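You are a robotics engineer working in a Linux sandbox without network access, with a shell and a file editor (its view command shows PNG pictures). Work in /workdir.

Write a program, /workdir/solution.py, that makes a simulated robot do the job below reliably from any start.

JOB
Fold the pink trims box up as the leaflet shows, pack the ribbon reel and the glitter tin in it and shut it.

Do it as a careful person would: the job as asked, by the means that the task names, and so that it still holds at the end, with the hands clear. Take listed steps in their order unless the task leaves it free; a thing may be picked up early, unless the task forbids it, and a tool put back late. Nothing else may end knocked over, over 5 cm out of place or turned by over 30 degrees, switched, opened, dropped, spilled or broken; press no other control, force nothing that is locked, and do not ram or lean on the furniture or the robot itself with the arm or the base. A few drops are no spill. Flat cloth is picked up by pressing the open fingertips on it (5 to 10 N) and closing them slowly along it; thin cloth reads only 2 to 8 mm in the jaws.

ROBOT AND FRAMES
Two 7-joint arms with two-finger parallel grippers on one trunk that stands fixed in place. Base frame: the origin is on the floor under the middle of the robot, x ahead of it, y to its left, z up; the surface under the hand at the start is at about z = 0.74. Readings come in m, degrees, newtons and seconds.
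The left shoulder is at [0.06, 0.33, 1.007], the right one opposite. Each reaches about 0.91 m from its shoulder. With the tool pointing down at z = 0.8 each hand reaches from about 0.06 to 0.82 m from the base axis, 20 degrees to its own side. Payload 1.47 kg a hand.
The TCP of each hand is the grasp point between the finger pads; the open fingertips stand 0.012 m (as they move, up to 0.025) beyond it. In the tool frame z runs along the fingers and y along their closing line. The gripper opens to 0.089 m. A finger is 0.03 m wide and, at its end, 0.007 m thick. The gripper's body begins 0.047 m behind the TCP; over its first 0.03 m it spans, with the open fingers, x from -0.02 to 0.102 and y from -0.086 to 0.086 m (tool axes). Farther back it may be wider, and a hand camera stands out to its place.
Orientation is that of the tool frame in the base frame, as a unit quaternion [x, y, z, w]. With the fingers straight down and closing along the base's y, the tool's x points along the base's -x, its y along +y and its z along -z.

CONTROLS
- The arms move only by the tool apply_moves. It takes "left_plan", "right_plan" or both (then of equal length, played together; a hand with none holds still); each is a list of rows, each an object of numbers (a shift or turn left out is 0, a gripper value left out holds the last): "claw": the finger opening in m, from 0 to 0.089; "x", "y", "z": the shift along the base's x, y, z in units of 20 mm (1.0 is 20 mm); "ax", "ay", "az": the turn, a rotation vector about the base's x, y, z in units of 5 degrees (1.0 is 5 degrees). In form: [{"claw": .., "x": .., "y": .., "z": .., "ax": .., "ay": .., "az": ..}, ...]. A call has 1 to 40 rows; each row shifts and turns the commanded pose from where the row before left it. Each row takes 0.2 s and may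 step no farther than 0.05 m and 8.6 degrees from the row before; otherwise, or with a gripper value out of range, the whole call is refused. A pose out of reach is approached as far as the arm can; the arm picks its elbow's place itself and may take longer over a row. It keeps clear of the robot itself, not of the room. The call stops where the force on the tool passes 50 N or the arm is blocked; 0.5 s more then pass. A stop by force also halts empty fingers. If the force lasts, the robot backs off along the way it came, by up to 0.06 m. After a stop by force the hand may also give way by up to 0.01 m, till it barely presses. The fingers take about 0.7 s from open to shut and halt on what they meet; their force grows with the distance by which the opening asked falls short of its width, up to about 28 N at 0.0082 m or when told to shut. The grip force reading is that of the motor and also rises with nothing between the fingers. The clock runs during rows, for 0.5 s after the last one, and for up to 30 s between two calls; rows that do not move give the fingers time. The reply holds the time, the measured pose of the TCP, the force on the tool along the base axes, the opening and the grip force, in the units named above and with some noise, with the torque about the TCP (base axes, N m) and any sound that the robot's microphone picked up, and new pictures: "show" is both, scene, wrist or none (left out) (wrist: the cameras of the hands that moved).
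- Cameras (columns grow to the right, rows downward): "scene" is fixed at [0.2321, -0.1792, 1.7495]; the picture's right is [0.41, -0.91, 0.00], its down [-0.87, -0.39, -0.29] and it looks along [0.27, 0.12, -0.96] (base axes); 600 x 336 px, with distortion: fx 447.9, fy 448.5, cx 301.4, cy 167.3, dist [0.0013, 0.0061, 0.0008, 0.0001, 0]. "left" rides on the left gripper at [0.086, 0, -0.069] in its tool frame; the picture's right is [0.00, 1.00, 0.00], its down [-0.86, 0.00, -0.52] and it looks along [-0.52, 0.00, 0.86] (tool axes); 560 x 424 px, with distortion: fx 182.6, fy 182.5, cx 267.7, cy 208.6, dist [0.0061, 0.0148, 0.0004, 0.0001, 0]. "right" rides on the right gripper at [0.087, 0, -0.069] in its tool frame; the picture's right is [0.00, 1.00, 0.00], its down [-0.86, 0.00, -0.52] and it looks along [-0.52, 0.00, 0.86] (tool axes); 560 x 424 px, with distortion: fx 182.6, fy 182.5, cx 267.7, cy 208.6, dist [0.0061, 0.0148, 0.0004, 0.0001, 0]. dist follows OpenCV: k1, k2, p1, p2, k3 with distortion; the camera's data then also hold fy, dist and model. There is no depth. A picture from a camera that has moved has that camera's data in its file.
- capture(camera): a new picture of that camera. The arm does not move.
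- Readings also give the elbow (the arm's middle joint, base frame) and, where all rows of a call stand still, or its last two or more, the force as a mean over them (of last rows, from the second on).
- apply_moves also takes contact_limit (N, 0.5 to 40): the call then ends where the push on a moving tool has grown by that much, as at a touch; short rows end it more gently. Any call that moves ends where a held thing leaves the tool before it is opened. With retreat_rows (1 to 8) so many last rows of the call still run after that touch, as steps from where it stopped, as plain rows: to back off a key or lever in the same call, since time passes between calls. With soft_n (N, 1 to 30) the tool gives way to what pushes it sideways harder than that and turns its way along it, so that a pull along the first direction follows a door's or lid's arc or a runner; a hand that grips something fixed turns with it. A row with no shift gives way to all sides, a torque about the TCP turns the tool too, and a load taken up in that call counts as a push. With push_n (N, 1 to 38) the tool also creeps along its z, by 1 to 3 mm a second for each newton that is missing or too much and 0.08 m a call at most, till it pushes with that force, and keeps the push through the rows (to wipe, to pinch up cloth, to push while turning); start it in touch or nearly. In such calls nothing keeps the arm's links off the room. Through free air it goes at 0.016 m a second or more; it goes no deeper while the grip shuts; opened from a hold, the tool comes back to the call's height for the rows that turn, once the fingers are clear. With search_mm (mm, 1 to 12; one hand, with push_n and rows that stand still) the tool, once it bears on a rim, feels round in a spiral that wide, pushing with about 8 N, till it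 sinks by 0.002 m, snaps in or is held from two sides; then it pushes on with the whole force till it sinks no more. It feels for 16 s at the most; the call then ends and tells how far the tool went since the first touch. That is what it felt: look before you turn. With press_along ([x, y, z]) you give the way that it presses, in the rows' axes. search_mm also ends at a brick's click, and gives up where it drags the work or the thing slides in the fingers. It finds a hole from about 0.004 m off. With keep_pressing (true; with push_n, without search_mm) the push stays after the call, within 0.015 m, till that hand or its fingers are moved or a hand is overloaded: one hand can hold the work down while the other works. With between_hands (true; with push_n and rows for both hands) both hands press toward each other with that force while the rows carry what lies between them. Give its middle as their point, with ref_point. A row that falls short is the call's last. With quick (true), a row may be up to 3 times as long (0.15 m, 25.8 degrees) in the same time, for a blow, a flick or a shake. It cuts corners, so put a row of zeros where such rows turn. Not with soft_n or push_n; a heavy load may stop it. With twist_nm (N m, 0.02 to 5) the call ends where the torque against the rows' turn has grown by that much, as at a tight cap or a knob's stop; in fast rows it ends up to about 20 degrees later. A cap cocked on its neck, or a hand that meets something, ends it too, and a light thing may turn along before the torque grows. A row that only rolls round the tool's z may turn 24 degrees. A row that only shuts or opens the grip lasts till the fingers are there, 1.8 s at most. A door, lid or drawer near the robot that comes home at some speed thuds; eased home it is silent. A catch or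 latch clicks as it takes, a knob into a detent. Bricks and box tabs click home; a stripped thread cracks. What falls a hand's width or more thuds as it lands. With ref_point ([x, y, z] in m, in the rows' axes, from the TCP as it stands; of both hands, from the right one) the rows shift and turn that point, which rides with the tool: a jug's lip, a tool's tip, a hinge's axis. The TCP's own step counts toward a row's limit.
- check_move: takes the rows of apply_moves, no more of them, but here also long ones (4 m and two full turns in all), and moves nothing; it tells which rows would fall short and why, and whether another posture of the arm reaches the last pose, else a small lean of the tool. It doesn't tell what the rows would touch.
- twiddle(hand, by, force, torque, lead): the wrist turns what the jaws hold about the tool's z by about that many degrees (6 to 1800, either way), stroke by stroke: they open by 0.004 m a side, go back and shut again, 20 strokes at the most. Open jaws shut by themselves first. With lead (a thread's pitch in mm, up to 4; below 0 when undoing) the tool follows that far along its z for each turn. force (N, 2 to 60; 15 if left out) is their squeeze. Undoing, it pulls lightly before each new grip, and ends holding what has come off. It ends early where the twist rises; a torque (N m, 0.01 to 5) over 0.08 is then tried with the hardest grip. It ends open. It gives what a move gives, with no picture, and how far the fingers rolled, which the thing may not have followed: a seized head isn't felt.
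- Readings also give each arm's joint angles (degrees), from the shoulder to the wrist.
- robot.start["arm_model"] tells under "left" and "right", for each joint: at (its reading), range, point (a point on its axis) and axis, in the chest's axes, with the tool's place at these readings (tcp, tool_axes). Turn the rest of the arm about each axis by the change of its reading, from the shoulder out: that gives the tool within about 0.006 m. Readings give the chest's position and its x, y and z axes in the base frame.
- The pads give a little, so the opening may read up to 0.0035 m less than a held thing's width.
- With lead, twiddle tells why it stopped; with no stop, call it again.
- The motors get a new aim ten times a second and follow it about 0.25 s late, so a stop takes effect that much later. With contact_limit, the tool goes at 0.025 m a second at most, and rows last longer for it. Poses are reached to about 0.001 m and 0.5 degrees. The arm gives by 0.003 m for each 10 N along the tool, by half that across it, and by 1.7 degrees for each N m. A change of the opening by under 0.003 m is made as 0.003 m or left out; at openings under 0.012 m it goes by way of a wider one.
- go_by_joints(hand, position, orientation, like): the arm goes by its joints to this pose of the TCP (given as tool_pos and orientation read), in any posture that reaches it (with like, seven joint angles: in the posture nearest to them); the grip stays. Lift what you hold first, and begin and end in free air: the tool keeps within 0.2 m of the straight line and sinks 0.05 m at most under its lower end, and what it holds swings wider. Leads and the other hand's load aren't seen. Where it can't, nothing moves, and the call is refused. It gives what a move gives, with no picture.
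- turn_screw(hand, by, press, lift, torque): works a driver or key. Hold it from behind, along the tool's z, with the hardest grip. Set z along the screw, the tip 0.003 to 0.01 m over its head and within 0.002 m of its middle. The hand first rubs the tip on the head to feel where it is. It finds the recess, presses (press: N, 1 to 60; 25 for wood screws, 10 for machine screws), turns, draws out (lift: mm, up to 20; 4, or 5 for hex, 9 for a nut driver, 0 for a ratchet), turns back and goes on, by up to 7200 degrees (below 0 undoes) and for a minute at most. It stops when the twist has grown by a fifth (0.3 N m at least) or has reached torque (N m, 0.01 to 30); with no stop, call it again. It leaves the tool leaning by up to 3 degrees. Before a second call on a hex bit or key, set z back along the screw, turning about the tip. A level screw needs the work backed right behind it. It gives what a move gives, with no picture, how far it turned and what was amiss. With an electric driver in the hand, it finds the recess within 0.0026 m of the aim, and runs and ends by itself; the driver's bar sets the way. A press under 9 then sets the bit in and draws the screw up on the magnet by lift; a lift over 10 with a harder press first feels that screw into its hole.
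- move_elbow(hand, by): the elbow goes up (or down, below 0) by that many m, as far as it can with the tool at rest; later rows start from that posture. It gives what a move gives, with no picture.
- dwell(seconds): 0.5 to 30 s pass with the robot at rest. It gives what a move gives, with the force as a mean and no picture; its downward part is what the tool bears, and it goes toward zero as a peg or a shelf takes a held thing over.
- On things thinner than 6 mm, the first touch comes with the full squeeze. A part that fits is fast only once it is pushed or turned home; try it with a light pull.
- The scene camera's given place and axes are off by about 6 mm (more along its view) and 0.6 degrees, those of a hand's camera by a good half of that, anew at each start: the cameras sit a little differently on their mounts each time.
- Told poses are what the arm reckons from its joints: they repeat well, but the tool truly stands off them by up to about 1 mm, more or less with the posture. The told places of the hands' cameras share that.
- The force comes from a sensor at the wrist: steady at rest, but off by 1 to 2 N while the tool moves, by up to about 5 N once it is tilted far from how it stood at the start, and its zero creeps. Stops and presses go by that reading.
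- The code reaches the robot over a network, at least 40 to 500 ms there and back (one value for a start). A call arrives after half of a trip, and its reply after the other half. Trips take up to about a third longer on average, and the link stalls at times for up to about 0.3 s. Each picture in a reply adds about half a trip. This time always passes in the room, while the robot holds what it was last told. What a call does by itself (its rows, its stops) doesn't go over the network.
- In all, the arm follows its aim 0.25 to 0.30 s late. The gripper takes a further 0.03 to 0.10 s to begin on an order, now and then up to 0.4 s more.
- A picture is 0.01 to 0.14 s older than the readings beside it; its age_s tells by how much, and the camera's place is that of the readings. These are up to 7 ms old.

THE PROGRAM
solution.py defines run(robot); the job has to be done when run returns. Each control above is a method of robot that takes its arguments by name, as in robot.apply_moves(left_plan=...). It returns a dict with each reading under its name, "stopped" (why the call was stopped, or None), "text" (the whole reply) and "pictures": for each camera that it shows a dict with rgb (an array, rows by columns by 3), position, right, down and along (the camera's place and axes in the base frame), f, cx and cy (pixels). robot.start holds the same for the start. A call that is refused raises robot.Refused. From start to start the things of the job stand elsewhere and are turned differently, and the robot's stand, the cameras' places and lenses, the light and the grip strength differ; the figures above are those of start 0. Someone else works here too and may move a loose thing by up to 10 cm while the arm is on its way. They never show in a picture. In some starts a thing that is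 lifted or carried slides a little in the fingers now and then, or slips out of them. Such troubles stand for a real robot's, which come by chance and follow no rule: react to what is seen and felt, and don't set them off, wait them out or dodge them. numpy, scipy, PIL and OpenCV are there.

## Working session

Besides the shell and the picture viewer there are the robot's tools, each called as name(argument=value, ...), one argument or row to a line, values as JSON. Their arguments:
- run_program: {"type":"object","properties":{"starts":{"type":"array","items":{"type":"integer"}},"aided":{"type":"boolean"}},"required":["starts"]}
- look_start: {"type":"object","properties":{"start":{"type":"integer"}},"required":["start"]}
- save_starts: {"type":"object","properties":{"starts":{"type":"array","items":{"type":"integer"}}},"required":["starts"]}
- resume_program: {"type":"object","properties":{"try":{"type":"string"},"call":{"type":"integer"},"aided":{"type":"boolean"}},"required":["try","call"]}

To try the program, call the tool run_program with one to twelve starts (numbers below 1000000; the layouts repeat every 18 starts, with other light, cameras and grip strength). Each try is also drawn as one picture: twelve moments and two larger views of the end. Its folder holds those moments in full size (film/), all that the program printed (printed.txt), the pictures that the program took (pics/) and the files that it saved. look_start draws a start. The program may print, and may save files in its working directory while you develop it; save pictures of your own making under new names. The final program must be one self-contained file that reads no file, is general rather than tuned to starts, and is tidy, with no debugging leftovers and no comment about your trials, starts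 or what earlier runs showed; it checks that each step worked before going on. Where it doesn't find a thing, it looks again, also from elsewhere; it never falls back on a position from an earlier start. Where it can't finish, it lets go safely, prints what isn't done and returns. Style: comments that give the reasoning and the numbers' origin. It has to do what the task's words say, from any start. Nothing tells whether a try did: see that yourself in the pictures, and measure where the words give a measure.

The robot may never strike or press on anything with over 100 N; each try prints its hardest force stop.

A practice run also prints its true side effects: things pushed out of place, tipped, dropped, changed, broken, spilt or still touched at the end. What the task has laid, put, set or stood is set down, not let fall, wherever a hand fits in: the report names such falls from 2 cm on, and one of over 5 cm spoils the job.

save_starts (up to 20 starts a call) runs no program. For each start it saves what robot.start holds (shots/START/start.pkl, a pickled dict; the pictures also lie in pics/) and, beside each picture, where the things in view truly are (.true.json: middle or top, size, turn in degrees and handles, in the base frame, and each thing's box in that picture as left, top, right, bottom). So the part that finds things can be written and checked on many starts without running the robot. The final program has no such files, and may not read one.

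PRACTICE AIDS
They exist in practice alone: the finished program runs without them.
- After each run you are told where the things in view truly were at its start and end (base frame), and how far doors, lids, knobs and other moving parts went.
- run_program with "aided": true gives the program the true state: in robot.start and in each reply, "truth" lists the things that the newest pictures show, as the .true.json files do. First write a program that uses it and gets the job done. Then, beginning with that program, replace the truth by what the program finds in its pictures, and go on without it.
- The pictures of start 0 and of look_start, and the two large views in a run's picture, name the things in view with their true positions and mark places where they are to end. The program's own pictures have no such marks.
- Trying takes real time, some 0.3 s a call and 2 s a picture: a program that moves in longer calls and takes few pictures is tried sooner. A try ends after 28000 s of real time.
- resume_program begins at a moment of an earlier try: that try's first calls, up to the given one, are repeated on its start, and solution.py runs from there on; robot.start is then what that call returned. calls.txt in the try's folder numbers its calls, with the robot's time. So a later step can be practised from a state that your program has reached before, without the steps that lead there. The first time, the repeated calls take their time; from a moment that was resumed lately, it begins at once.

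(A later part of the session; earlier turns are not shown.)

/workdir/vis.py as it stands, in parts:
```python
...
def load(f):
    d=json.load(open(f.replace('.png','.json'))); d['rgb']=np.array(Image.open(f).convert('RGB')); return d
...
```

```bash
cd /workdir/src; cat devlog.py; cat ../tmp/scan.py; cat ../tmp/dat.py; cat ../solution.py
```

```text
import time,pickle,json,os
from e_moves import *
PIV={'':(0,0),'left side':(-91.5,0),'right side':(91.5,0),'back wall':(0,71.5),'front wall':(0,-71.5),'inside':(0,2),'lid':(0,124.8),'lid flap':(0,257.8),'wall top':(0,-124.3),'inner wall':(0,-131.5)}
def tplace(T):
    A=[];B=[]
    for n,p in PIV.items():
        if n in T:
            q=T[n]; c=q.get('pivot') or q.get('centre') or q.get('top')
            if abs(p[1])>100 and c[2]>0.743: continue
            A.append(p); B.append(np.array(c[:2])*1000)
    if len(A)<3:
        q=T.get(''); return q and Place(q['centre'][0]*1000,q['centre'][1]*1000,q['yaw'])
    A=np.array(A)@[1,1j]; B=np.array(B)@[1,1j]
    th=np.angle(((B-B.mean())*(A-A.mean()).conj()).sum()); o=B.mean()-np.exp(1j*th)*A.mean()
    return Place(o.real,o.imag,np.degrees(th))
def tdict(*ts): return {q['name'].replace('pink trims box','').strip():q for t in ts for q in (t or [])}
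T0=time.time()
def SEEN(job,what,box,fitted,share,views):
    T=tdict(*[getattr(v,'truth',None) for v in views]); B=tplace(T)
    ab=lambda n:''.join(w[0] for w in n.split()).upper() if ' ' in n else n
    o='%s %.0f %.0f %.1f share %.2f/%d'%(what,*box,share,len(LAST['misses']))
    if B: o+=' err%s %.1f'%(B.from_room([box.x,box.y,0])[:2],wrap(box.yaw-B.yaw))
    if what!='glance': o+=' | '+' '.join('%s=%s/%s'%(ab(n),'%.0f'%fitted[n] if n in fitted else '-','%.0f'%T[n]['now'] if n in T and 'now' in T[n] else '?') for n in PANELS if n in fitted or abs(T.get(n,{}).get('now',0))>1.5)
    if what=='survey' and job.outcomes:
        i=np.argsort(-LAST['scores'])[:3]; o+=' | best '+' '.join('%s:%.0f'%('/'.join('%d'%a for a in LAST['states'][k].values()),LAST['scores'][k]-LAST['scores'][0]) for k in i)
    SAY(o)
    if Dev.keep:
        os.makedirs('seen',exist_ok=True)
        pickle.dump(dict(what=what,box=tuple(job.box or box),angles=dict(job.angles),outcomes=job.outcomes,pinching=job.pinching,views=[v.raw for v in views],cams={n:(c.mount,c.grey) for n,c in job.rig.cameras.items()}),open('seen/%03d_%s.pkl'%(Dev.n,what),'wb'))
def PLANNED(job,work,hold):
    d=work.option.detail
    o='plan %s %s score %.0f'%(work.hand,('hinge%s along%s cam%s'%(d.hinge[:2],d.along[:2],d.camera[:2]) if isinstance(d,Edge) else ''),job.planner.score)
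    if hold: w=hold.option.ways[-1]; o+=' least %.0f hold %s z%s x%s'%(job.planner.least,hold.option.detail.point,(w.R[:,2]*100).round(),(w.R[:,0]*100).round())
    SAY(o)
    if Dev.scan: raise StopIteration
def STEP(job,what):
    SAY('=====',what,job.attempt,'real %.0f sim %.0f'%(time.time()-T0,job.rig.reading['time']))
    save(job)
    if Dev.stop and Dev.stop in what: raise GiveUp('dev stop')
def save(job):
    os.makedirs('state',exist_ok=True)
    st={k:v for k,v in vars(job).items() if k not in('rig','planner','room')}
    pickle.dump(dict(job=st,room=vars(job.room),out=job.planner.out,aim=job.rig.aim,clicks=job.rig.clicks,cams={n:(c.mount,c.grey) for n,c in job.rig.cameras.items()},reading={k:v for k,v in job.rig.reading.items() if k not in('pictures','truth')},model=Dev.model),open('state/%03d.pkl'%Dev.n,'wb'))
Dev.keep=True; Dev.scan=False; Dev.stop=None; Dev.model=None
class Spy:
    """counts calls, remembers truth"""
    def __init__(s,robot,state=None):
        s._r=robot; s.Refused=robot.Refused; s.start=dict(robot.start)
        if state: s.start={**state['reading'],**state['model']}
        Dev.model={k:s.start[k] for k in('arm_model','chest axes','chest position')}
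    def __getattr__(s,n):
        f=getattr(s._r,n)
        def g(**k):
            Dev.n+=1
            r=f(**k)
            if r.get('pictures'): Dev.new=tdict(r.get('truth')); Dev.last=r
            return r
        return g
_view=Rig.view
def view(self,name,picture=None):
    picture=picture or self.robot.capture(camera=name)['pictures'][name]
    if name not in self.cameras and name in getattr(Dev,'cams',{}):
        c=self.cameras[name]=Camera(name,picture); c.mount,c.grey=Dev.cams[name]
    v=_view(self,name,picture); v.truth=Dev.last.get('truth'); v.name=name
    p=dict(picture); p['png']=cv2.imencode('.png',p.pop('rgb'))[1]
    v.raw=dict(cam=name,pic=p,truth=v.truth,balls=np.vstack([np.column_stack([self.arms[h].balls(self.joints(h),self.pose(h).width)[0],ARM_RADII]) for h in HANDS]))
    return v
Rig.view=view
def make(Job,robot,run=None,call=0):
    import glob
    st=pickle.load(open(glob.glob('/workdir/runs/%s/state/%03d.pkl'%(run,call))[0],'rb')) if run else None
    Dev.n=call; job=Dev.job=Job(Spy(robot,st))
    if st:
        vars(job).update(st['job']); vars(job.room).update(st['room']); job.planner.out=st['out']; job.rig.aim=st['aim']; job.rig.clicks=st['clicks']; Dev.cams=st['cams']
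    return job
import sys; sys.path.insert(0,'/workdir/src')
import f_job; from f_job import *
import c_rig,time
Dev.scan=True; Dev.file=open('/dev/null','w')
class RB:
    Refused=Exception
    start=pickle.load(open('/workdir/shots/0/start.pkl','rb'))
S={'left side':77,'right side':77}; E={f'{a} {b} ear':85 for a in('left','right') for b in('front','back')}
T={**{k:90 for k in {**S,**E}},**ROLLED}; W={'left lid wing':95,'right lid wing':95}
def sub(d,*ks): return {k:v for k,v in d.items() if k not in ks}
OPS={'sR':({},lambda j:j.fold_side(1)),'sL':({'right side':77},lambda j:j.fold_side(-1)),
 'eRF':(S,lambda j:j.fold_ear(1,-1)),'eRB':({**S,'right front ear':82},lambda j:j.fold_ear(1,1)),
 'eLF':({**S,**sub(E,'left front ear','left back ear')},lambda j:j.fold_ear(-1,-1)),'eLB':({**S,**sub(E,'left back ear')},lambda j:j.fold_ear(-1,1)),
 'wall':({**S,**E},lambda j:j.raise_front_wall()),'roll':({**S,**E,'front wall':42},lambda j:j.roll_wall()),'seat':(T,lambda j:j.seat_tabs()),
 'wR':(T,lambda j:j.fold_wing(1)),'wL':({**T,'right lid wing':95},lambda j:j.fold_wing(-1)),'flap':({**T,**W},lambda j:j.fold_flap()),
 'lid':({**T,**W,'lid flap':77},lambda j:j.shut_lid())}
def score(op,box,leaf,board=None):
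    j=Job(RB()); j.box=box; j.room.leaflet=leaf; j.angles=dict(OPS[op][0])
    if board: j.room.blocks['board']=board,BOARD_HALF,24
    j.planner.least=99
    try: OPS[op][1](j)
    except StopIteration: return '%2.0f/%2.0f'%(j.planner.score,j.planner.least)
    except Miss: return ' --  '
if __name__=='__main__':
    ops=sys.argv[1].split(',')
    for x,y,yaw in eval(sys.argv[2]):
        t=time.time(); print(x,y,yaw,' '.join('%s %s'%(o,score(o,Place(x,y,yaw),Place(x+225,y-50,0))) for o in ops),'t%.0f'%(time.time()-t),flush=True)
import pickle,cv2,numpy as np,glob
def views(n):
    f=glob.glob('/workdir/runs/05[34]_start%d/data.pkl'%n)[0]
    d=pickle.load(open(f,'rb'))
    for v in d['views']:
        v['pic']['rgb']=cv2.imdecode(v['pic']['png'],1)
    return d
def mont(ims,cols,name,scale=1):
    h=max(i.shape[0] for i in ims); w=max(i.shape[1] for i in ims)
    rows=-(-len(ims)//cols); M=np.zeros((rows*h,cols*w,3),np.uint8)
    for k,i in enumerate(ims):
        if i.ndim==2: i=np.dstack([i]*3)
        M[k//cols*h:k//cols*h+i.shape[0],k%cols*w:k%cols*w+i.shape[1]]=i
    if scale!=1: M=cv2.resize(M,None,fx=scale,fy=scale,interpolation=cv2.INTER_AREA if scale<1 else cv2.INTER_CUBIC)
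    cv2.imwrite(name,M[...,::-1])
import sys; sys.path.insert(0,'/workdir/src'); sys.path.insert(0,'/workdir')
from a_geom import *
LAY=[0,1,2,3,4,5,6,7,8,9,12,14]
PIV={'':(0,0),'left side':(-91.5,0),'right side':(91.5,0),'back wall':(0,71.5),'front wall':(0,-71.5),'inside':(0,2),'lid':(0,124.8),'lid flap':(0,257.8),'wall top':(0,-124.3),'inner wall':(0,-131.5)}
def tdict(*ts):
    return {q['name'].replace('pink trims box','').strip():q for t in ts for q in (t or [])}
def tplace(T):
    A=[];B=[]
    for n,p in PIV.items():
        if n in T:
            q=T[n]; c=q.get('pivot') or q.get('centre') or q.get('top')
            if abs(p[1])>100 and c[2]>0.743: continue
            A.append(p); B.append(np.array(c[:2])*1000)
    if len(A)<3:
        q=T.get(''); return q and Place(q['centre'][0]*1000,q['centre'][1]*1000,q['yaw'])
    A=np.array(A)@[1,1j]; B=np.array(B)@[1,1j]
    th=np.angle(((B-B.mean())*(A-A.mean()).conj()).sum()); o=B.mean()-np.exp(1j*th)*A.mean()
    return Place(o.real,o.imag,np.degrees(th))
def qplace(q): return Place(q['centre'][0]*1000,q['centre'][1]*1000,q['yaw'])
from b_sight import *
np.set_printoptions(precision=1,suppress=True,linewidth=200)
def allballs(arms,joints,widths=None):
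    return np.vstack([np.column_stack([arms[h].balls(np.array(joints[h]),OPEN if widths is None else widths[h])[0],ARM_RADII]) for h in HANDS])
def mkviews(n):
    d=views(n); arms={h:Arm(d['start'],h) for h in HANDS}; cams={}; VS=[]
    for v in d['views']:
        c=cams.setdefault(v['cam'],None) or Camera(v['cam'],v['pic']); cams[v['cam']]=c
        w=View(c,v['pic'],allballs(arms,v['joints'])); w.name=v['cam']; w.rgb=v['pic']['rgb']; VS.append(w)
    return VS,cams,tdict(*[v['truth'] for v in d['views']])
def show(ch,w,lo=0,hi=1):
    im=np.dstack([(ramp(ch,lo,hi)*255).astype(np.uint8)]*3); im[~w.free]=im[~w.free]//2+np.uint8([0,0,100]); return im
import sys,os,json,pickle,time; sys.path.insert(0,'/workdir/src')
from e_ops import *
def view_way(target,az,tilt,H=300):
    R=lean(heading(az),tilt)@upright(heading(az))
    return Way(np.array([target[0],target[1],H])+heading(az)*H*np.tan(np.radians(15+tilt))-R@CAMERA_MOUNT,R,OPEN)
def run(robot):
    t0=time.time()
    rig=Rig(robot); data=[]
    class R0:
        def leaflet_gaps(s,b,r): return np.full(len(b),99.)
    P=Planner(rig,R0())
    P.withdraw(150)
    def cap(c):
        r=robot.capture(camera=c); NOTE(r); p=dict(r['pictures'][c]); p['png']=cv2.imencode('.png',p.pop('rgb'))[1]
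        data.append(dict(cam=c,pic=p,truth=r.get('truth'),joints={h:rig.joints(h) for h in HANDS}))
    cap('scene'); box=truth_place(); t=box.to_room([0,60,0])
    far=box.to_room(card_points({}))[:,0].max()
    P.room=Room(dict(centre=[(far+96)/1000,t[1]/1000],yaw=-90))
    for h in HANDS:
        C=[]
        for az,tilt in product(range(0,360,30),(0,15,30)):
            w=view_way(t,az,tilt); j,e=rig.arms[h].solve(w.p,w.R,0)
            b=rig.arms[h].balls(j,OPEN)
            C.append((min(25,e[0],P.clearance(b)[0],gaps(b,ARM_RADII,rig.balls(other(h)),ARM_RADII)[0]-30)-0.3*tilt,az,tilt,w))
        used=[]
        for k in range(3):
            sc,az,tilt,w=max((c for c in C if all(abs(wrap(c[1]-u))>=60 for u in used)),key=lambda c:c[0]+0.05*min([abs(wrap(c[1]-u)) for u in used]+[120]))
            used.append(az); print(h,az,tilt,round(sc))
            if sc<-5: continue
            try: P.enter(h,w,0); cap(h); P.withdraw(100)
            except robot.Refused as e: print('refused',e)
    pickle.dump(dict(views=data,start={k:v for k,v in robot.start.items() if k!='pictures'}),open('data.pkl','wb'))
    print('real',time.time()-t0,os.getcwd())
```

```bash
cd /workdir; grep -n "^def \|^class " old/e_ops_v2.py; sed -n '/^def pack/,$p' old/e_ops_v2.py
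```

```text
3:class Room:
13:def truth_place():
25:def scoop_ways(edge,out,along,camera,over,P={}):
38:def arc_ways(hinge,out,camera,length,angles,tilt=25,give=3,inset=9):
46:class Job:
276:def lid_ways(c,angles,r=119,w=OPEN):
279:def on_lid(a,r,d=-1.5):
281:def tuck_way(c,a,flap=114,r=102,rows=2):
284:def press_way(c,a,tilt,w,r=108,rows=2):
286:def shut_at(hinge,out,c,L,a,tilt,w,rows=1):
289:def crease_ways(hinge,out,c,L,peak):
292:def roll_ways(c,a0,u=0):
```

View /workdir/start0/pics/000_scene.png

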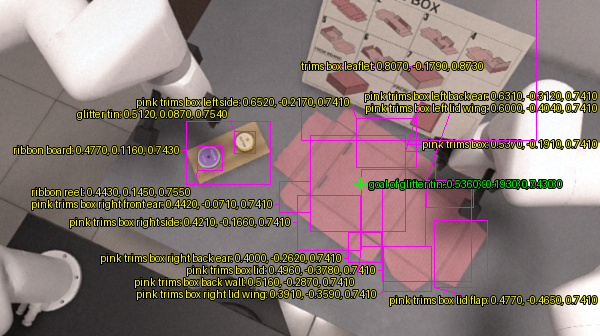

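```bash
cd /workdir; nproc; free -g | head -2; ls runs | tail -5; ls runs/052*; python - <<'E'
import json
d=json.load(open('/workdir/shots/0/pics/000_scene.true.json')) if __import__('os').path.exists('/workdir/shots/0/pics/000_scene.true.json') else None
print(json.dumps(d)[:3000])
E
```

```text
2
               total        used        free      shared  buff/cache   available
Mem:               3           0           3           0           0           3
054_start12
054_start14
054_start7
054_start8
054_start9
calls.txt
film
film.png
pics
printed.txt
solution.py
{"time_s": 0.0, "things": [{"name": "pink trims box", "centre": [0.537, -0.191, 0.741], "size": [0.183, 0.143, 0.003], "yaw": 168.0, "tilt": 0, "foot_top_z": [0.74, 0.743], "box": [310, 135, 405, 231]}, {"name": "ribbon reel", "centre": [0.443, 0.145, 0.755], "size": [0.052, 0.052, 0.018], "yaw": -130.0, "tilt": 0, "foot_top_z": [0.746, 0.764], "box": [197, 146, 222, 170]}, {"name": "pink trims box inside", "top": [0.536, -0.193, 0.743], "size": [0.156, 0.106], "yaw": 168.0}, {"name": "glitter tin", "centre": [0.512, 0.087, 0.754], "size": [0.048, 0.048, 0.017], "yaw": -130.0, "tilt": 0, "foot_top_z": [0.746, 0.763], "box": [234, 131, 255, 153]}, {"name": "pink trims box left lid wing", "centre": [0.6, -0.404, 0.741], "handles": [[0.613, -0.42, 0.741]], "moves": "turns", "axis": [-0.21, -0.98, 0.0], "pivot": [0.581, -0.397, 0.741], "now": 0.0, "shut_open": [90.0, 0.0], "box": [426, 180, 473, 207]}, {"name": "pink trims box lid", "centre": [0.496, -0.378, 0.741], "moves": "turns", "axis": [-0.98, 0.21, 0.0], "pivot": [0.51, -0.313, 0.741], "now": 0.0, "shut_open": [90.0, 0.0], "box": [382, 183, 471, 281]}, {"name": "pink trims box back wall", "centre": [0.516, -0.287, 0.741], "moves": "turns", "axis": [-0.98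, 0.21, 0.0], "pivot": [0.521, -0.261, 0.741], "now": -0.0, "shut_open": [90.0, 0.0], "box": [361, 169, 425, 246]}, {"name": "pink trims box left back ear", "centre": [0.631, -0.312, 0.741], "handles": [[0.616, -0.332, 0.741]], "moves": "turns", "axis": [-0.98, 0.21, 0.0], "pivot": [0.638, -0.283, 0.741], "now": 0.0, "shut_open": [90.0, 0.0], "box": [405, 151, 435, 181]}, {"name": "pink trims box lid flap", "centre": [0.477, -0.465, 0.741], "handles": [[0.474, -0.479, 0.741]], "moves": "turns", "axis": [-0.98, 0.21, 0.0], "pivot": [0.482, -0.443, 0.741], "now": 0.0, "shut_open": [90.0, 0.0], "box": [434, 220, 487, 287]}, {"name": "pink trims box right lid wing", "centre": [0.391, -0.359, 0.741], "handles": [[0.371, -0.367, 0.741]], "moves": "turns", "axis": [0.21, 0.98, 0.0], "pivot": [0.411, -0.36, 0.741], "now": 0.0, "shut_open": [90.0, 0.0], "box": [383, 246, 431, 291]}, {"name": "pink trims box left side", "centre": [0.652, -0.217, 0.741], "moves": "turns", "axis": [-0.21, -0.98, 0.0], "pivot": [0.626, -0.211, 0.741], "now": -0.0, "shut_open": [90.0, 0.0], "box": [356, 118, 416, 167]}, {"name": "ribbon board", "centre": [0.477, 0.116, 0.743], "size": [0.09, 0.18, 0.006], "yaw": -130.0, "tilt": 0, "foot_top_z": [0.74, 0.746], "box": [186, 121, 270, 184]}, {"name": "pink trims box right back ear", "centre": [0.4, -0.262, 0.741], "handles": [[0.4, -0.285, 0.741]], "moves": "turns", "axis": [-0.98, 0.21, 0.0], "pivot": [0.406, -0.233, 0.741], "now": 0.0, "shut_open": [90.0, 0.0], "box": [348, 232, 381, 262]}, {"name": "pink trims box right side", "centre": [0.421, -0.166, 0.741], "moves": "turns", "axis": [0.21, 0.98, 0.0], "pivot": [0.447, -0.172, 0.741], "now": -0.0, "shut_open": [90.0, 0.0], "box": [297, 195, 360, 250]}, {"name": "trims box 
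```

```bash
cd /workdir; sed -n '/def pack/,$p' old/e_ops_v2.py; cat runs/052*/solution.py; cat runs/052*/printed.txt | tail -40
```

```text
    def pack(s,name,u):
        q=Dev.truth[name]; c=np.array([*q['centre'][:2],0])*1000; d=q['size'][0]*1000; V_=[]
        for cam in range(0,360,45):
            R=upright(heading(cam)); a=tips_at(s.box.from_room(c)+9*Z,R,d); b=tips_at([u,2,6.5],R,d)
            V_.append([s.hover(a),a,s.hover(b),b])
        V_=V_[::2]
        p=s.plan.choose(s.box,V_); h=p.worker; v=V_[p.variant]; print('pack',h,p.score,p.variant)
        s.clear(); s.plan.enter(h,s.box.carry(v[0]._replace(width=76)),p.swivel)
        s.go(h,[v[1]._replace(width=76),v[1]._replace(width=d-9,rows=1)],'grip')
        s.go(h,[w._replace(width=d-9) for w in (v[0],v[2],raised(v[3],6))],'carry')
        s.go(h,[raised(v[3],-3)._replace(width=d-9)],'set',contact_limit=3)
        s.rig.shift(h,0,d+12); s.go(h,[v[2]._replace(width=d+12)],'up',show='wrist')
    def wall_setup(s,variants,sweeps):
        variants=[[s.hover(v[0])]+v for v in variants]
        stands=[tips_at([u*sg,-68,24],lean(sg*U,t)@upright(c),0) for sg in (1,-1) for u in (30,55) for t in (20,32,44) for c in (U,-U)]
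        card=np.vstack([card_points({**s.angles,**a}) for a in ({},*sweeps)]); card=card[card[:,2]>62]
        p=s.plan.choose(s.box,variants,stands,card)
        print('plan',p.worker,'var',p.variant,'sw',p.swivel,p.stand_swivel,'score %.0f'%p.score,'stand %s z%s x%s'%(p.stand.p+p.stand.R[:,2]*25,(p.stand.R[:,2]*100).round(),(p.stand.R[:,0]*100).round()))
        w,h=p.worker,other(p.worker)
        s.clear()
        tip=p.stand.p+p.stand.R[:,2]*tip_reach(0); op=tips_at(tip,p.stand.R,36)
        s.plan.enter(h,s.box.carry(s.hover(op)),p.stand_swivel); s.look()
        s.go(h,[op,tips_at(tip,op.R,9)._replace(width=0)],'pinch')
        s.plan.enter(w,s.box.carry(variants[p.variant][0]),p.swivel)
        s.look()
        return w,p.variant
    def lid1(s):
        V_=[];D=[]
        for t,c in product((U,-U),(U,-U)):
            near,ld,under=scoop_ways(259.3*V,V,t,c,5)
            V_.append(near[1:]+under[:2]+arc_ways(71.5*V,V,c,186,[30,60,90])+lid_ways(c,[30,50])); D.append((t,c))
        h,i=s.pinch_setup(V_,vs=(-18,),toward=-V,leans=(44,),sweeps=[{'back wall':90,'lid':a} for a in (0,25,40)],z=32,width=36); t,c=D[i]
        s.scoop(h,259.3*V,V,t,c,arc_ways(71.5*V,V,c,187,[5,8,11,15,20],give=2),load=4)
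        for a in ([30,40,50],[60,70],[80,90]): s.go(h,arc_ways(71.5*V,V,c,185,a,give=1,inset=14),show='wrist')
        for a in (15,30,40,50): s.go(h,lid_ways(c,[a]),show='wrist')
        o=other(h); s.rig.shift(o,0,24); s.rig.shift(o,-70*s.rig.pose(o).R[:,2]); s.rig.shift(o,s.box.R@[0,-120,40]); s.plan.withdraw(100,keep=(h,))
        s.look()
        return h,c
    def lid2(j,h,c):
        j.go(h,[press_way(c,58,10,OPEN,102)],show='wrist')
        j.go(h,[press_way(c,64,15,w,102,1) for w in (80,70,60,50)],show='wrist')
        for a in (64,70,75): j.go(h,[tuck_way(c,a,108)],show='wrist')
        j.go(h,[press_way(c,76,12,w,102,1) for w in (45,55,65,75,89)],show='wrist')
        for a in (80,84,87,90,92): j.go(h,[press_way(c,a,25,OPEN,112)],show='wrist')

def lid_ways(c,angles,r=119,w=OPEN):
    return [pad_at([0,71.5-r*sin(a)+1.5*cos(a),54.8+r*cos(a)+1.5*sin(a)],lean(V,max(-10,10-a*0.5))@upright(c),w,V) for a in angles]

def on_lid(a,r,d=-1.5):
    return np.array([0,71.5-r*sin(a)-d*cos(a),54.8+r*cos(a)-d*sin(a)])
def tuck_way(c,a,flap=114,r=102,rows=2):
    P=on_lid(a,r); Q=on_lid(a,134.5+26*cos(flap),26*sin(flap)); d=P-Q
    return pad_at(P,lean(-V,np.degrees(np.arctan2(d[2],d[1])))@upright(c),np.linalg.norm(d),V,rows)
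def press_way(c,a,tilt,w,r=108,rows=2):
    return pad_at(on_lid(a,r),lean(-V,tilt)@upright(c),w,V,rows)
def shut_at(hinge,out,c,L,a,tilt,w,rows=1):
    r=L-9
    return pad_at(hinge+out*(r*cos(a)+1.5*sin(a))+Z*(1.5+r*sin(a)-1.5*cos(a)),lean(out,tilt)@upright(c),w,out,rows)
def crease_ways(hinge,out,c,L,peak):
    return [shut_at(hinge,out,c,L,a,t,0,2) for a,t in zip(np.linspace(135,peak+4,4),(15,10,5,5))]

def roll_ways(c,a0,u=0):
    out=-V; W=[]
    def tip(v,z,tilt,edge,rows=2):
        R=lean(out,tilt)@upright(c)
        return tips_at([u,v,z],R,0,rows,(15*edge*np.sign(R[1,0]),0))
    def flap(b,r): return -71.5+7.2*sin(min(90,0.8*b))+r*sin(b)-1.5*cos(b), 54.3+7.2*cos(min(90,0.8*b))+r*cos(b)+1.5*sin(b)
    W.append(tip(-71.5-111*cos(a0)-8,111*sin(a0)-16,20,1))
    for a in (60,75,90): W.append(tip(-71.5-98*cos(a)-1.5,98*sin(a)-3,20*(a<90)+10*(a==90),1))
    for b in (25,50): W.append(tip(*flap(b,40),5,1))
    W.append(tip(-15,76,0,1))
    for b,t in ((90,0),(105,0),(120,0),(135,-3),(150,-6),(165,-8),(175,-8),(180,-8)): W.append(tip(*flap(b,40),t,-1))
    for d in (2,4,6): W.append(W[-1]._replace(p=W[-1].p-2*V))
    return W
import sys,os,json; sys.path.insert(0,'/workdir/src')
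from e_ops import *
def run(robot):
    j=Job(robot,314,out=('right',))
    h='right'; R=j.box.R.T@j.rig.pose(h).R; c=U*np.sign(R[0,0])
    Dev.loud=True
    for a in (93,94,96,98): j.go(h,[press_way(c,a,25,OPEN,112)],show='wrist')
    j.go(h,[press_way(c,92,25,OPEN,112)],show='wrist')
    for t in (2,8,20,30):
        r=robot.dwell(seconds=t); print(t,r['right_wrist_force'])
    for a in (90,88,86,84,82,80): 
        j.go(h,[press_way(c,a,25,OPEN,112)],show='wrist'); print(robot.dwell(seconds=1.5)['right_wrist_force'])
    j.rig.shift(h,80*Z,rows=3,show='wrist'); print(robot.dwell(seconds=1.5)['right_wrist_force'])
    robot.dwell(seconds=20); j.look()
#315  r tip[  0.  -80.9  31.4] e[ 0.1 -0.1 -0.3] F[0.  0.1 1.1] w89 BW=90 FW=90 IW=98 LFE=90 LLW=88 LS=90 lid=92 LF=88 RLW=100 RS=90 WT=81
#316  r tip[ -0.1 -80.9  30.9] e[-0.  -0.3  1.2] F[0.6 0.4 3.7] w89 BW=90 FW=90 IW=98 LFE=90 LLW=88 LS=90 lid=92 LF=88 RLW=100 RS=90 WT=81
#317  r tip[  0.  -80.8  30.8] e[ 0.1 -0.5  5. ] F[ 3.2  1.9 10.6] w89 BW=90 FW=90 IW=98 LFE=90 LLW=88 LS=90 lid=92 LF=88 RLW=100 RS=90 WT=81
#318  r tip[ -0.1 -80.9  30.3] e[-0.  -1.   8.3] F[ 4.6  2.4 17.7] w89 BW=90 FW=90 IW=98 LFE=90 LLW=88 LS=90 lid=92 LF=88 RLW=100 RS=90 WT=81
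#319  r tip[  0.1 -80.7  33.6] e[0.2 0.1 0.1] F[ 0.3 -0.8  0.6] w89 BW=89 FW=90 IW=98 LFE=90 LLW=88 LS=90 lid=92 LF=88 RLW=100 RS=90 WT=81
2 [-0.7, 0.8, 0.9]
8 [-0.5, 0.8, 0.8]
20 [-0.5, 0.9, 0.9]
30 [-0.3, 0.9, 0.6]
#320  r tip[  0.2 -80.7  37.2] e[ 0.2  0.2 -0.3] F[-0.2 -1.   0.2] w89 BW=88 FW=90 IW=98 LFE=90 LLW=88 LS=90 lid=92 LF=88 RLW=100 RS=90 WT=81
[0.3, 0.6, 0.2]
#321  r tip[  0.3 -80.7  40.7] e[ 0.3 -0.1 -0.4] F[-0.  -0.8 -0.2] w88 BW=88 FW=90 IW=98 LFE=90 LLW=88 LS=90 lid=91 LF=89 RLW=100 RS=90 WT=81
[0.0, 0.8, -0.1]
#322  r tip[  0.  -80.6  45.7] e[ 0.1 -0.2  0.6] F[-0.  -1.   0.1] w88 BW=87 FW=90 IW=98 LFE=90 LLW=88 LS=89 lid=90 LF=90 RLW=100 RS=89 WT=81
[-0.2, 0.8, -0.2]
#323  r tip[  0.3 -80.   48.8] e[ 0.3 -0.  -0.1] F[ 0.3 -0.8 -0.4] w88 BW=87 FW=90 IW=98 LFE=90 LLW=88 LS=89 lid=90 LF=90 RLW=100 RS=89 WT=81
[-0.2, 0.7, -0.3]
#324  r tip[  0.2 -80.1  53.2] e[ 0.2 -0.5  0.3] F[ 0.1 -1.2 -0.2] w88 BW=87 FW=90 IW=98 LFE=90 LLW=88 LS=89 lid=90 LF=90 RLW=100 RS=89 WT=81
[-0.2, 1.1, -0.3]
#325  r tip[ -0.4 -78.7  56.5] e[-0.4  0.1 -0.2] F[-0.  -1.1 -0.3] w88 BW=87 FW=90 IW=98 LFE=90 LLW=88 LS=89 lid=90 LF=90 RLW=100 RS=89 WT=81
[0.1, 1.1, -0.6]
#326  r tip[  0.8 -78.6 137.3] e[0.8 0.2 0.6] F[-0.2 -0.9  0.1] w88 BW=87 FW=90 IW=98 LFE=90 LLW=88 LS=89 lid=90 LF=90 RLW=100 RS=89 WT=81
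[0.0, 0.6, -0.2]
#327 look 446.4 -76.2 -178.1 d[ 0.7 -1.3] 0.3 BW=87 FW=90 IW=98 LBE=89 LFE=90 LLW=88 LS=89 lid=90 LF=90 RBE=89 RLW=100 RS=89 WT=81
```

```bash
cd /workdir/tmp; (timeout 500 python scan.py sR,sL,eRF,eLB,wall,roll,seat,wR,wL,flap "[(x,y,180) for x in (385,450,520,600) for y in (-200,-130,-60,0)]" > s1.txt &) ; timeout 500 python scan.py sR,sL,eRF,eLB,wall,roll,seat,wR,wL,flap "[(x,y,0) for x in (385,450,520) for y in (-200,-130,-60,0,60)]" > s2.txt; sleep 15; cat s1.txt s2.txt
```

```text
385 -200 180 sR 27/35 sL 26/35 eRF 17/22 eLB 33/35 wall 20/33 roll 11/32 seat 35/99 wR  --   wL 29/35 flap 24/31 t14
385 -130 180 sR 25/32 sL 27/35 eRF 19/21 eLB 33/35 wall 20/35 roll 13/34 seat 35/99 wR 12/17 wL 29/35 flap 18/26 t19
385 -60 180 sR 23/33 sL 27/35 eRF 20/23 eLB 32/34 wall 20/35 roll 16/35 seat 35/99 wR 29/34 wL 29/35 flap 15/21 t20
385 0 180 sR 22/35 sL 27/35 eRF 23/28 eLB 32/35 wall 18/34 roll 16/35 seat 35/99 wR 30/35 wL 29/35 flap 11/17 t22
450 -200 180 sR 27/35 sL 26/35 eRF 28/32 eLB 33/35 wall 22/35 roll 13/34 seat 35/99 wR -10/ 1 wL 26/35 flap 24/35 t12
450 -130 180 sR 26/33 sL 27/35 eRF 28/32 eLB 33/35 wall 22/35 roll 16/35 seat 35/99 wR  --   wL 29/34 flap 24/35 t13
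450 -60 180 sR 24/35 sL 27/35 eRF 31/35 eLB 33/35 wall 20/33 roll 16/35 seat 35/99 wR 26/34 wL 29/35 flap 22/35 t18
450 0 180 sR 21/33 sL 27/35 eRF 29/34 eLB 33/35 wall 20/35 roll 16/35 seat 35/99 wR 30/35 wL 29/35 flap 22/35 t22
520 -200 180 sR 27/35 sL 27/35 eRF 33/35 eLB 31/35 wall 25/35 roll 16/35 seat 35/99 wR  --   wL 23/32 flap 24/35 t11
520 -130 180 sR 26/33 sL 27/35 eRF 33/35 eLB 33/35 wall 24/34 roll 16/35 seat 35/99 wR  --   wL 28/35 flap 27/35 t12
520 -60 180 sR 23/33 sL 14/21 eRF 31/35 eLB 33/35 wall 22/35 roll 16/35 seat 35/99 wR 15/20 wL 30/35 flap 25/32 t16
520 0 180 sR 23/32 sL  --   eRF 31/35 eLB 33/35 wall 22/35 roll 16/35 seat 35/99 wR 29/34 wL 30/35 flap 24/35 t14
600 -200 180 sR 27/35 sL  --   eRF 33/35 eLB -1/ 9 wall 25/35 roll  --   seat 35/99 wR  --   wL  --   flap 13/21 t8
600 -130 180 sR 27/35 sL  --   eRF 33/35 eLB 25/35 wall 25/35 roll 16/35 seat 35/99 wR  --   wL  --   flap 24/35 t9
600 -60 180 sR 26/33 sL  --   eRF 33/35 eLB 29/32 wall 25/35 roll 16/35 seat 35/99 wR 12/27 wL  --   flap 27/35 t11
600 0 180 sR 23/33 sL  --   eRF 33/35 eLB 16/19 wall 25/35 roll 16/35 seat 35/99 wR 23/35 wL  --   flap 27/35 t16
385 -200 0 sR 27/35 sL 27/35 eRF 33/35 eLB 16/22 wall 15/30 roll 13/34 seat 35/99 wR 29/35 wL 25/35 flap 24/35 t27
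385 -130 0 sR 27/35 sL 24/35 eRF 33/35 eLB 19/21 wall 11/26 roll 13/33 seat 35/99 wR 29/35 wL 25/35 flap 24/35 t29
385 -60 0 sR 27/35 sL 22/35 eRF 32/34 eLB 21/25 wall 14/29 roll 16/35 seat 35/99 wR 29/35 wL 27/35 flap 10/22 t23
385 0 0 sR 27/35 sL 19/35 eRF 32/35 eLB 23/30 wall 18/34 roll 16/35 seat 35/99 wR 29/35 wL 27/35 flap 11/17 t23
385 60 0 sR 27/35 sL 22/35 eRF 33/35 eLB 14/21 wall 20/35 roll 16/35 seat 35/99 wR 27/35 wL  --   flap 15/21 t21
450 -200 0 sR 27/35 sL 27/35 eRF 33/35 eLB 28/32 wall 22/35 roll 16/35 seat 35/99 wR 29/35 wL 25/35 flap 22/35 t25
450 -130 0 sR 27/35 sL 24/35 eRF 33/35 eLB 29/33 wall 20/35 roll 16/35 seat 35/99 wR 29/35 wL 27/35 flap 22/35 t23
450 -60 0 sR 27/35 sL 22/35 eRF 33/35 eLB 31/35 wall 20/35 roll 16/35 seat 35/99 wR 29/35 wL 28/33 flap 22/35 t24
450 0 0 sR 27/35 sL 22/35 eRF 33/35 eLB 27/34 wall 20/35 roll 16/35 seat 35/99 wR 29/35 wL 18/25 flap 22/35 t23
450 60 0 sR 27/35 sL 22/35 eRF 33/35 eLB 25/30 wall 20/33 roll 16/35 seat 35/99 wR 28/35 wL -8/ 1 flap 22/35 t19
520 -200 0 sR 27/35 sL 27/35 eRF 31/35 eLB 33/35 wall 24/35 roll 16/35 seat 35/99 wR  --   wL 24/35 flap 24/35 t13
520 -130 0 sR 27/35 sL 24/35 eRF 33/35 eLB 33/35 wall 22/35 roll 16/35 seat 35/99 wR 22/27 wL 26/35 flap 24/35 t12
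520 -60 0 sR 14/21 sL 23/34 eRF 33/35 eLB 31/35 wall 22/35 roll 16/35 seat 35/99 wR 30/35 wL 29/35 flap 24/35 t13
520 0 0 sR  --   sL 22/35 eRF 33/35 eLB 31/35 wall 22/35 roll 16/35 seat 35/99 wR 30/35 wL 26/35 flap 24/35 t11
520 60 0 sR 14/21 sL 23/34 eRF 33/35 eLB 30/35 wall 22/35 roll 16/35 seat 35/99 wR 28/35 wL  --   flap 25/32 t10
```

```bash
cd /workdir; ls shots; ls shots/3 shots/3/pics; python - <<'E'
import json,glob
for n in range(18):
    T={}
    for f in glob.glob('/workdir/shots/%d/pics/*.true.json'%n):
        for q in json.load(open(f))['things']: T[q['name']]=q
    print(n,[(k,[round(v*1000) for v in T[k]['centre'][:2]],T[k]['yaw']) if k in T else None for k in('pink trims box','ribbon board','trims box leaflet')])
E
```

```text
0
1
10
11
12
13
14
15
16
17
2
3
4
5
6
7
8
9
shots/3:
pics
start.pkl

shots/3/pics:
000_left.json
000_left.png
000_left.true.json
000_right.json
000_right.png
000_right.true.json
000_scene.json
000_scene.png
000_scene.true.json
0 [('pink trims box', [537, -191], 168.0), ('ribbon board', [477, 116], -130.0), ('trims box leaflet', [807, -179], -92.0)]
1 [('pink trims box', [593, -159], 144.0), ('ribbon board', [581, 167], 53.0), None]
2 [('pink trims box', [459, -156], 169.0), ('ribbon board', [517, 95], -115.0), None]
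3 [('pink trims box', [529, -85], -147.0), ('ribbon board', [577, 235], 68.0), None]
4 [('pink trims box', [578, -284], 177.0), ('ribbon board', [521, 6], 99.0), None]
5 [('pink trims box', [460, -197], -34.0), ('ribbon board', [456, 218], -150.0), None]
6 [('pink trims box', [525, -113], -157.0), ('ribbon board', [583, 228], 18.0), None]
7 [('pink trims box', [526, -184], -178.0), ('ribbon board', [448, 96], 138.0), None]
8 [('pink trims box', [345, -152], 174.0), ('ribbon board', [322, 183], 4.0), None]
9 [('pink trims box', [664, -196], 168.0), ('ribbon board', [507, 57], 130.0), None]
10 [('pink trims box', [507, -191], -161.0), ('ribbon board', [465, 112], -39.0), None]
11 [('pink trims box', [605, -119], -169.0), ('ribbon board', [501, 176], -174.0), None]
12 [('pink trims box', [426, -142], 175.0), ('ribbon board', [445, 158], -11.0), ('trims box leaflet', [712, -208], -104.0)]
13 [('pink trims box', [448, -210], 174.0), ('ribbon board', [511, 132], 43.0), None]
14 [('pink trims box', [480, -197], -141.0), ('ribbon board', [517, 168], -147.0), None]
15 [('pink trims box', [506, -178], 147.0), ('ribbon board', [505, 167], 134.0), None]
16 [('pink trims box', [576, -258], -178.0), ('ribbon board', [556, 63], -177.0), None]
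17 [('pink trims box', [339, -89], 174.0), ('ribbon board', [437, 175], 104.0), ('trims box leaflet', [720, -1], -75.0)]
```

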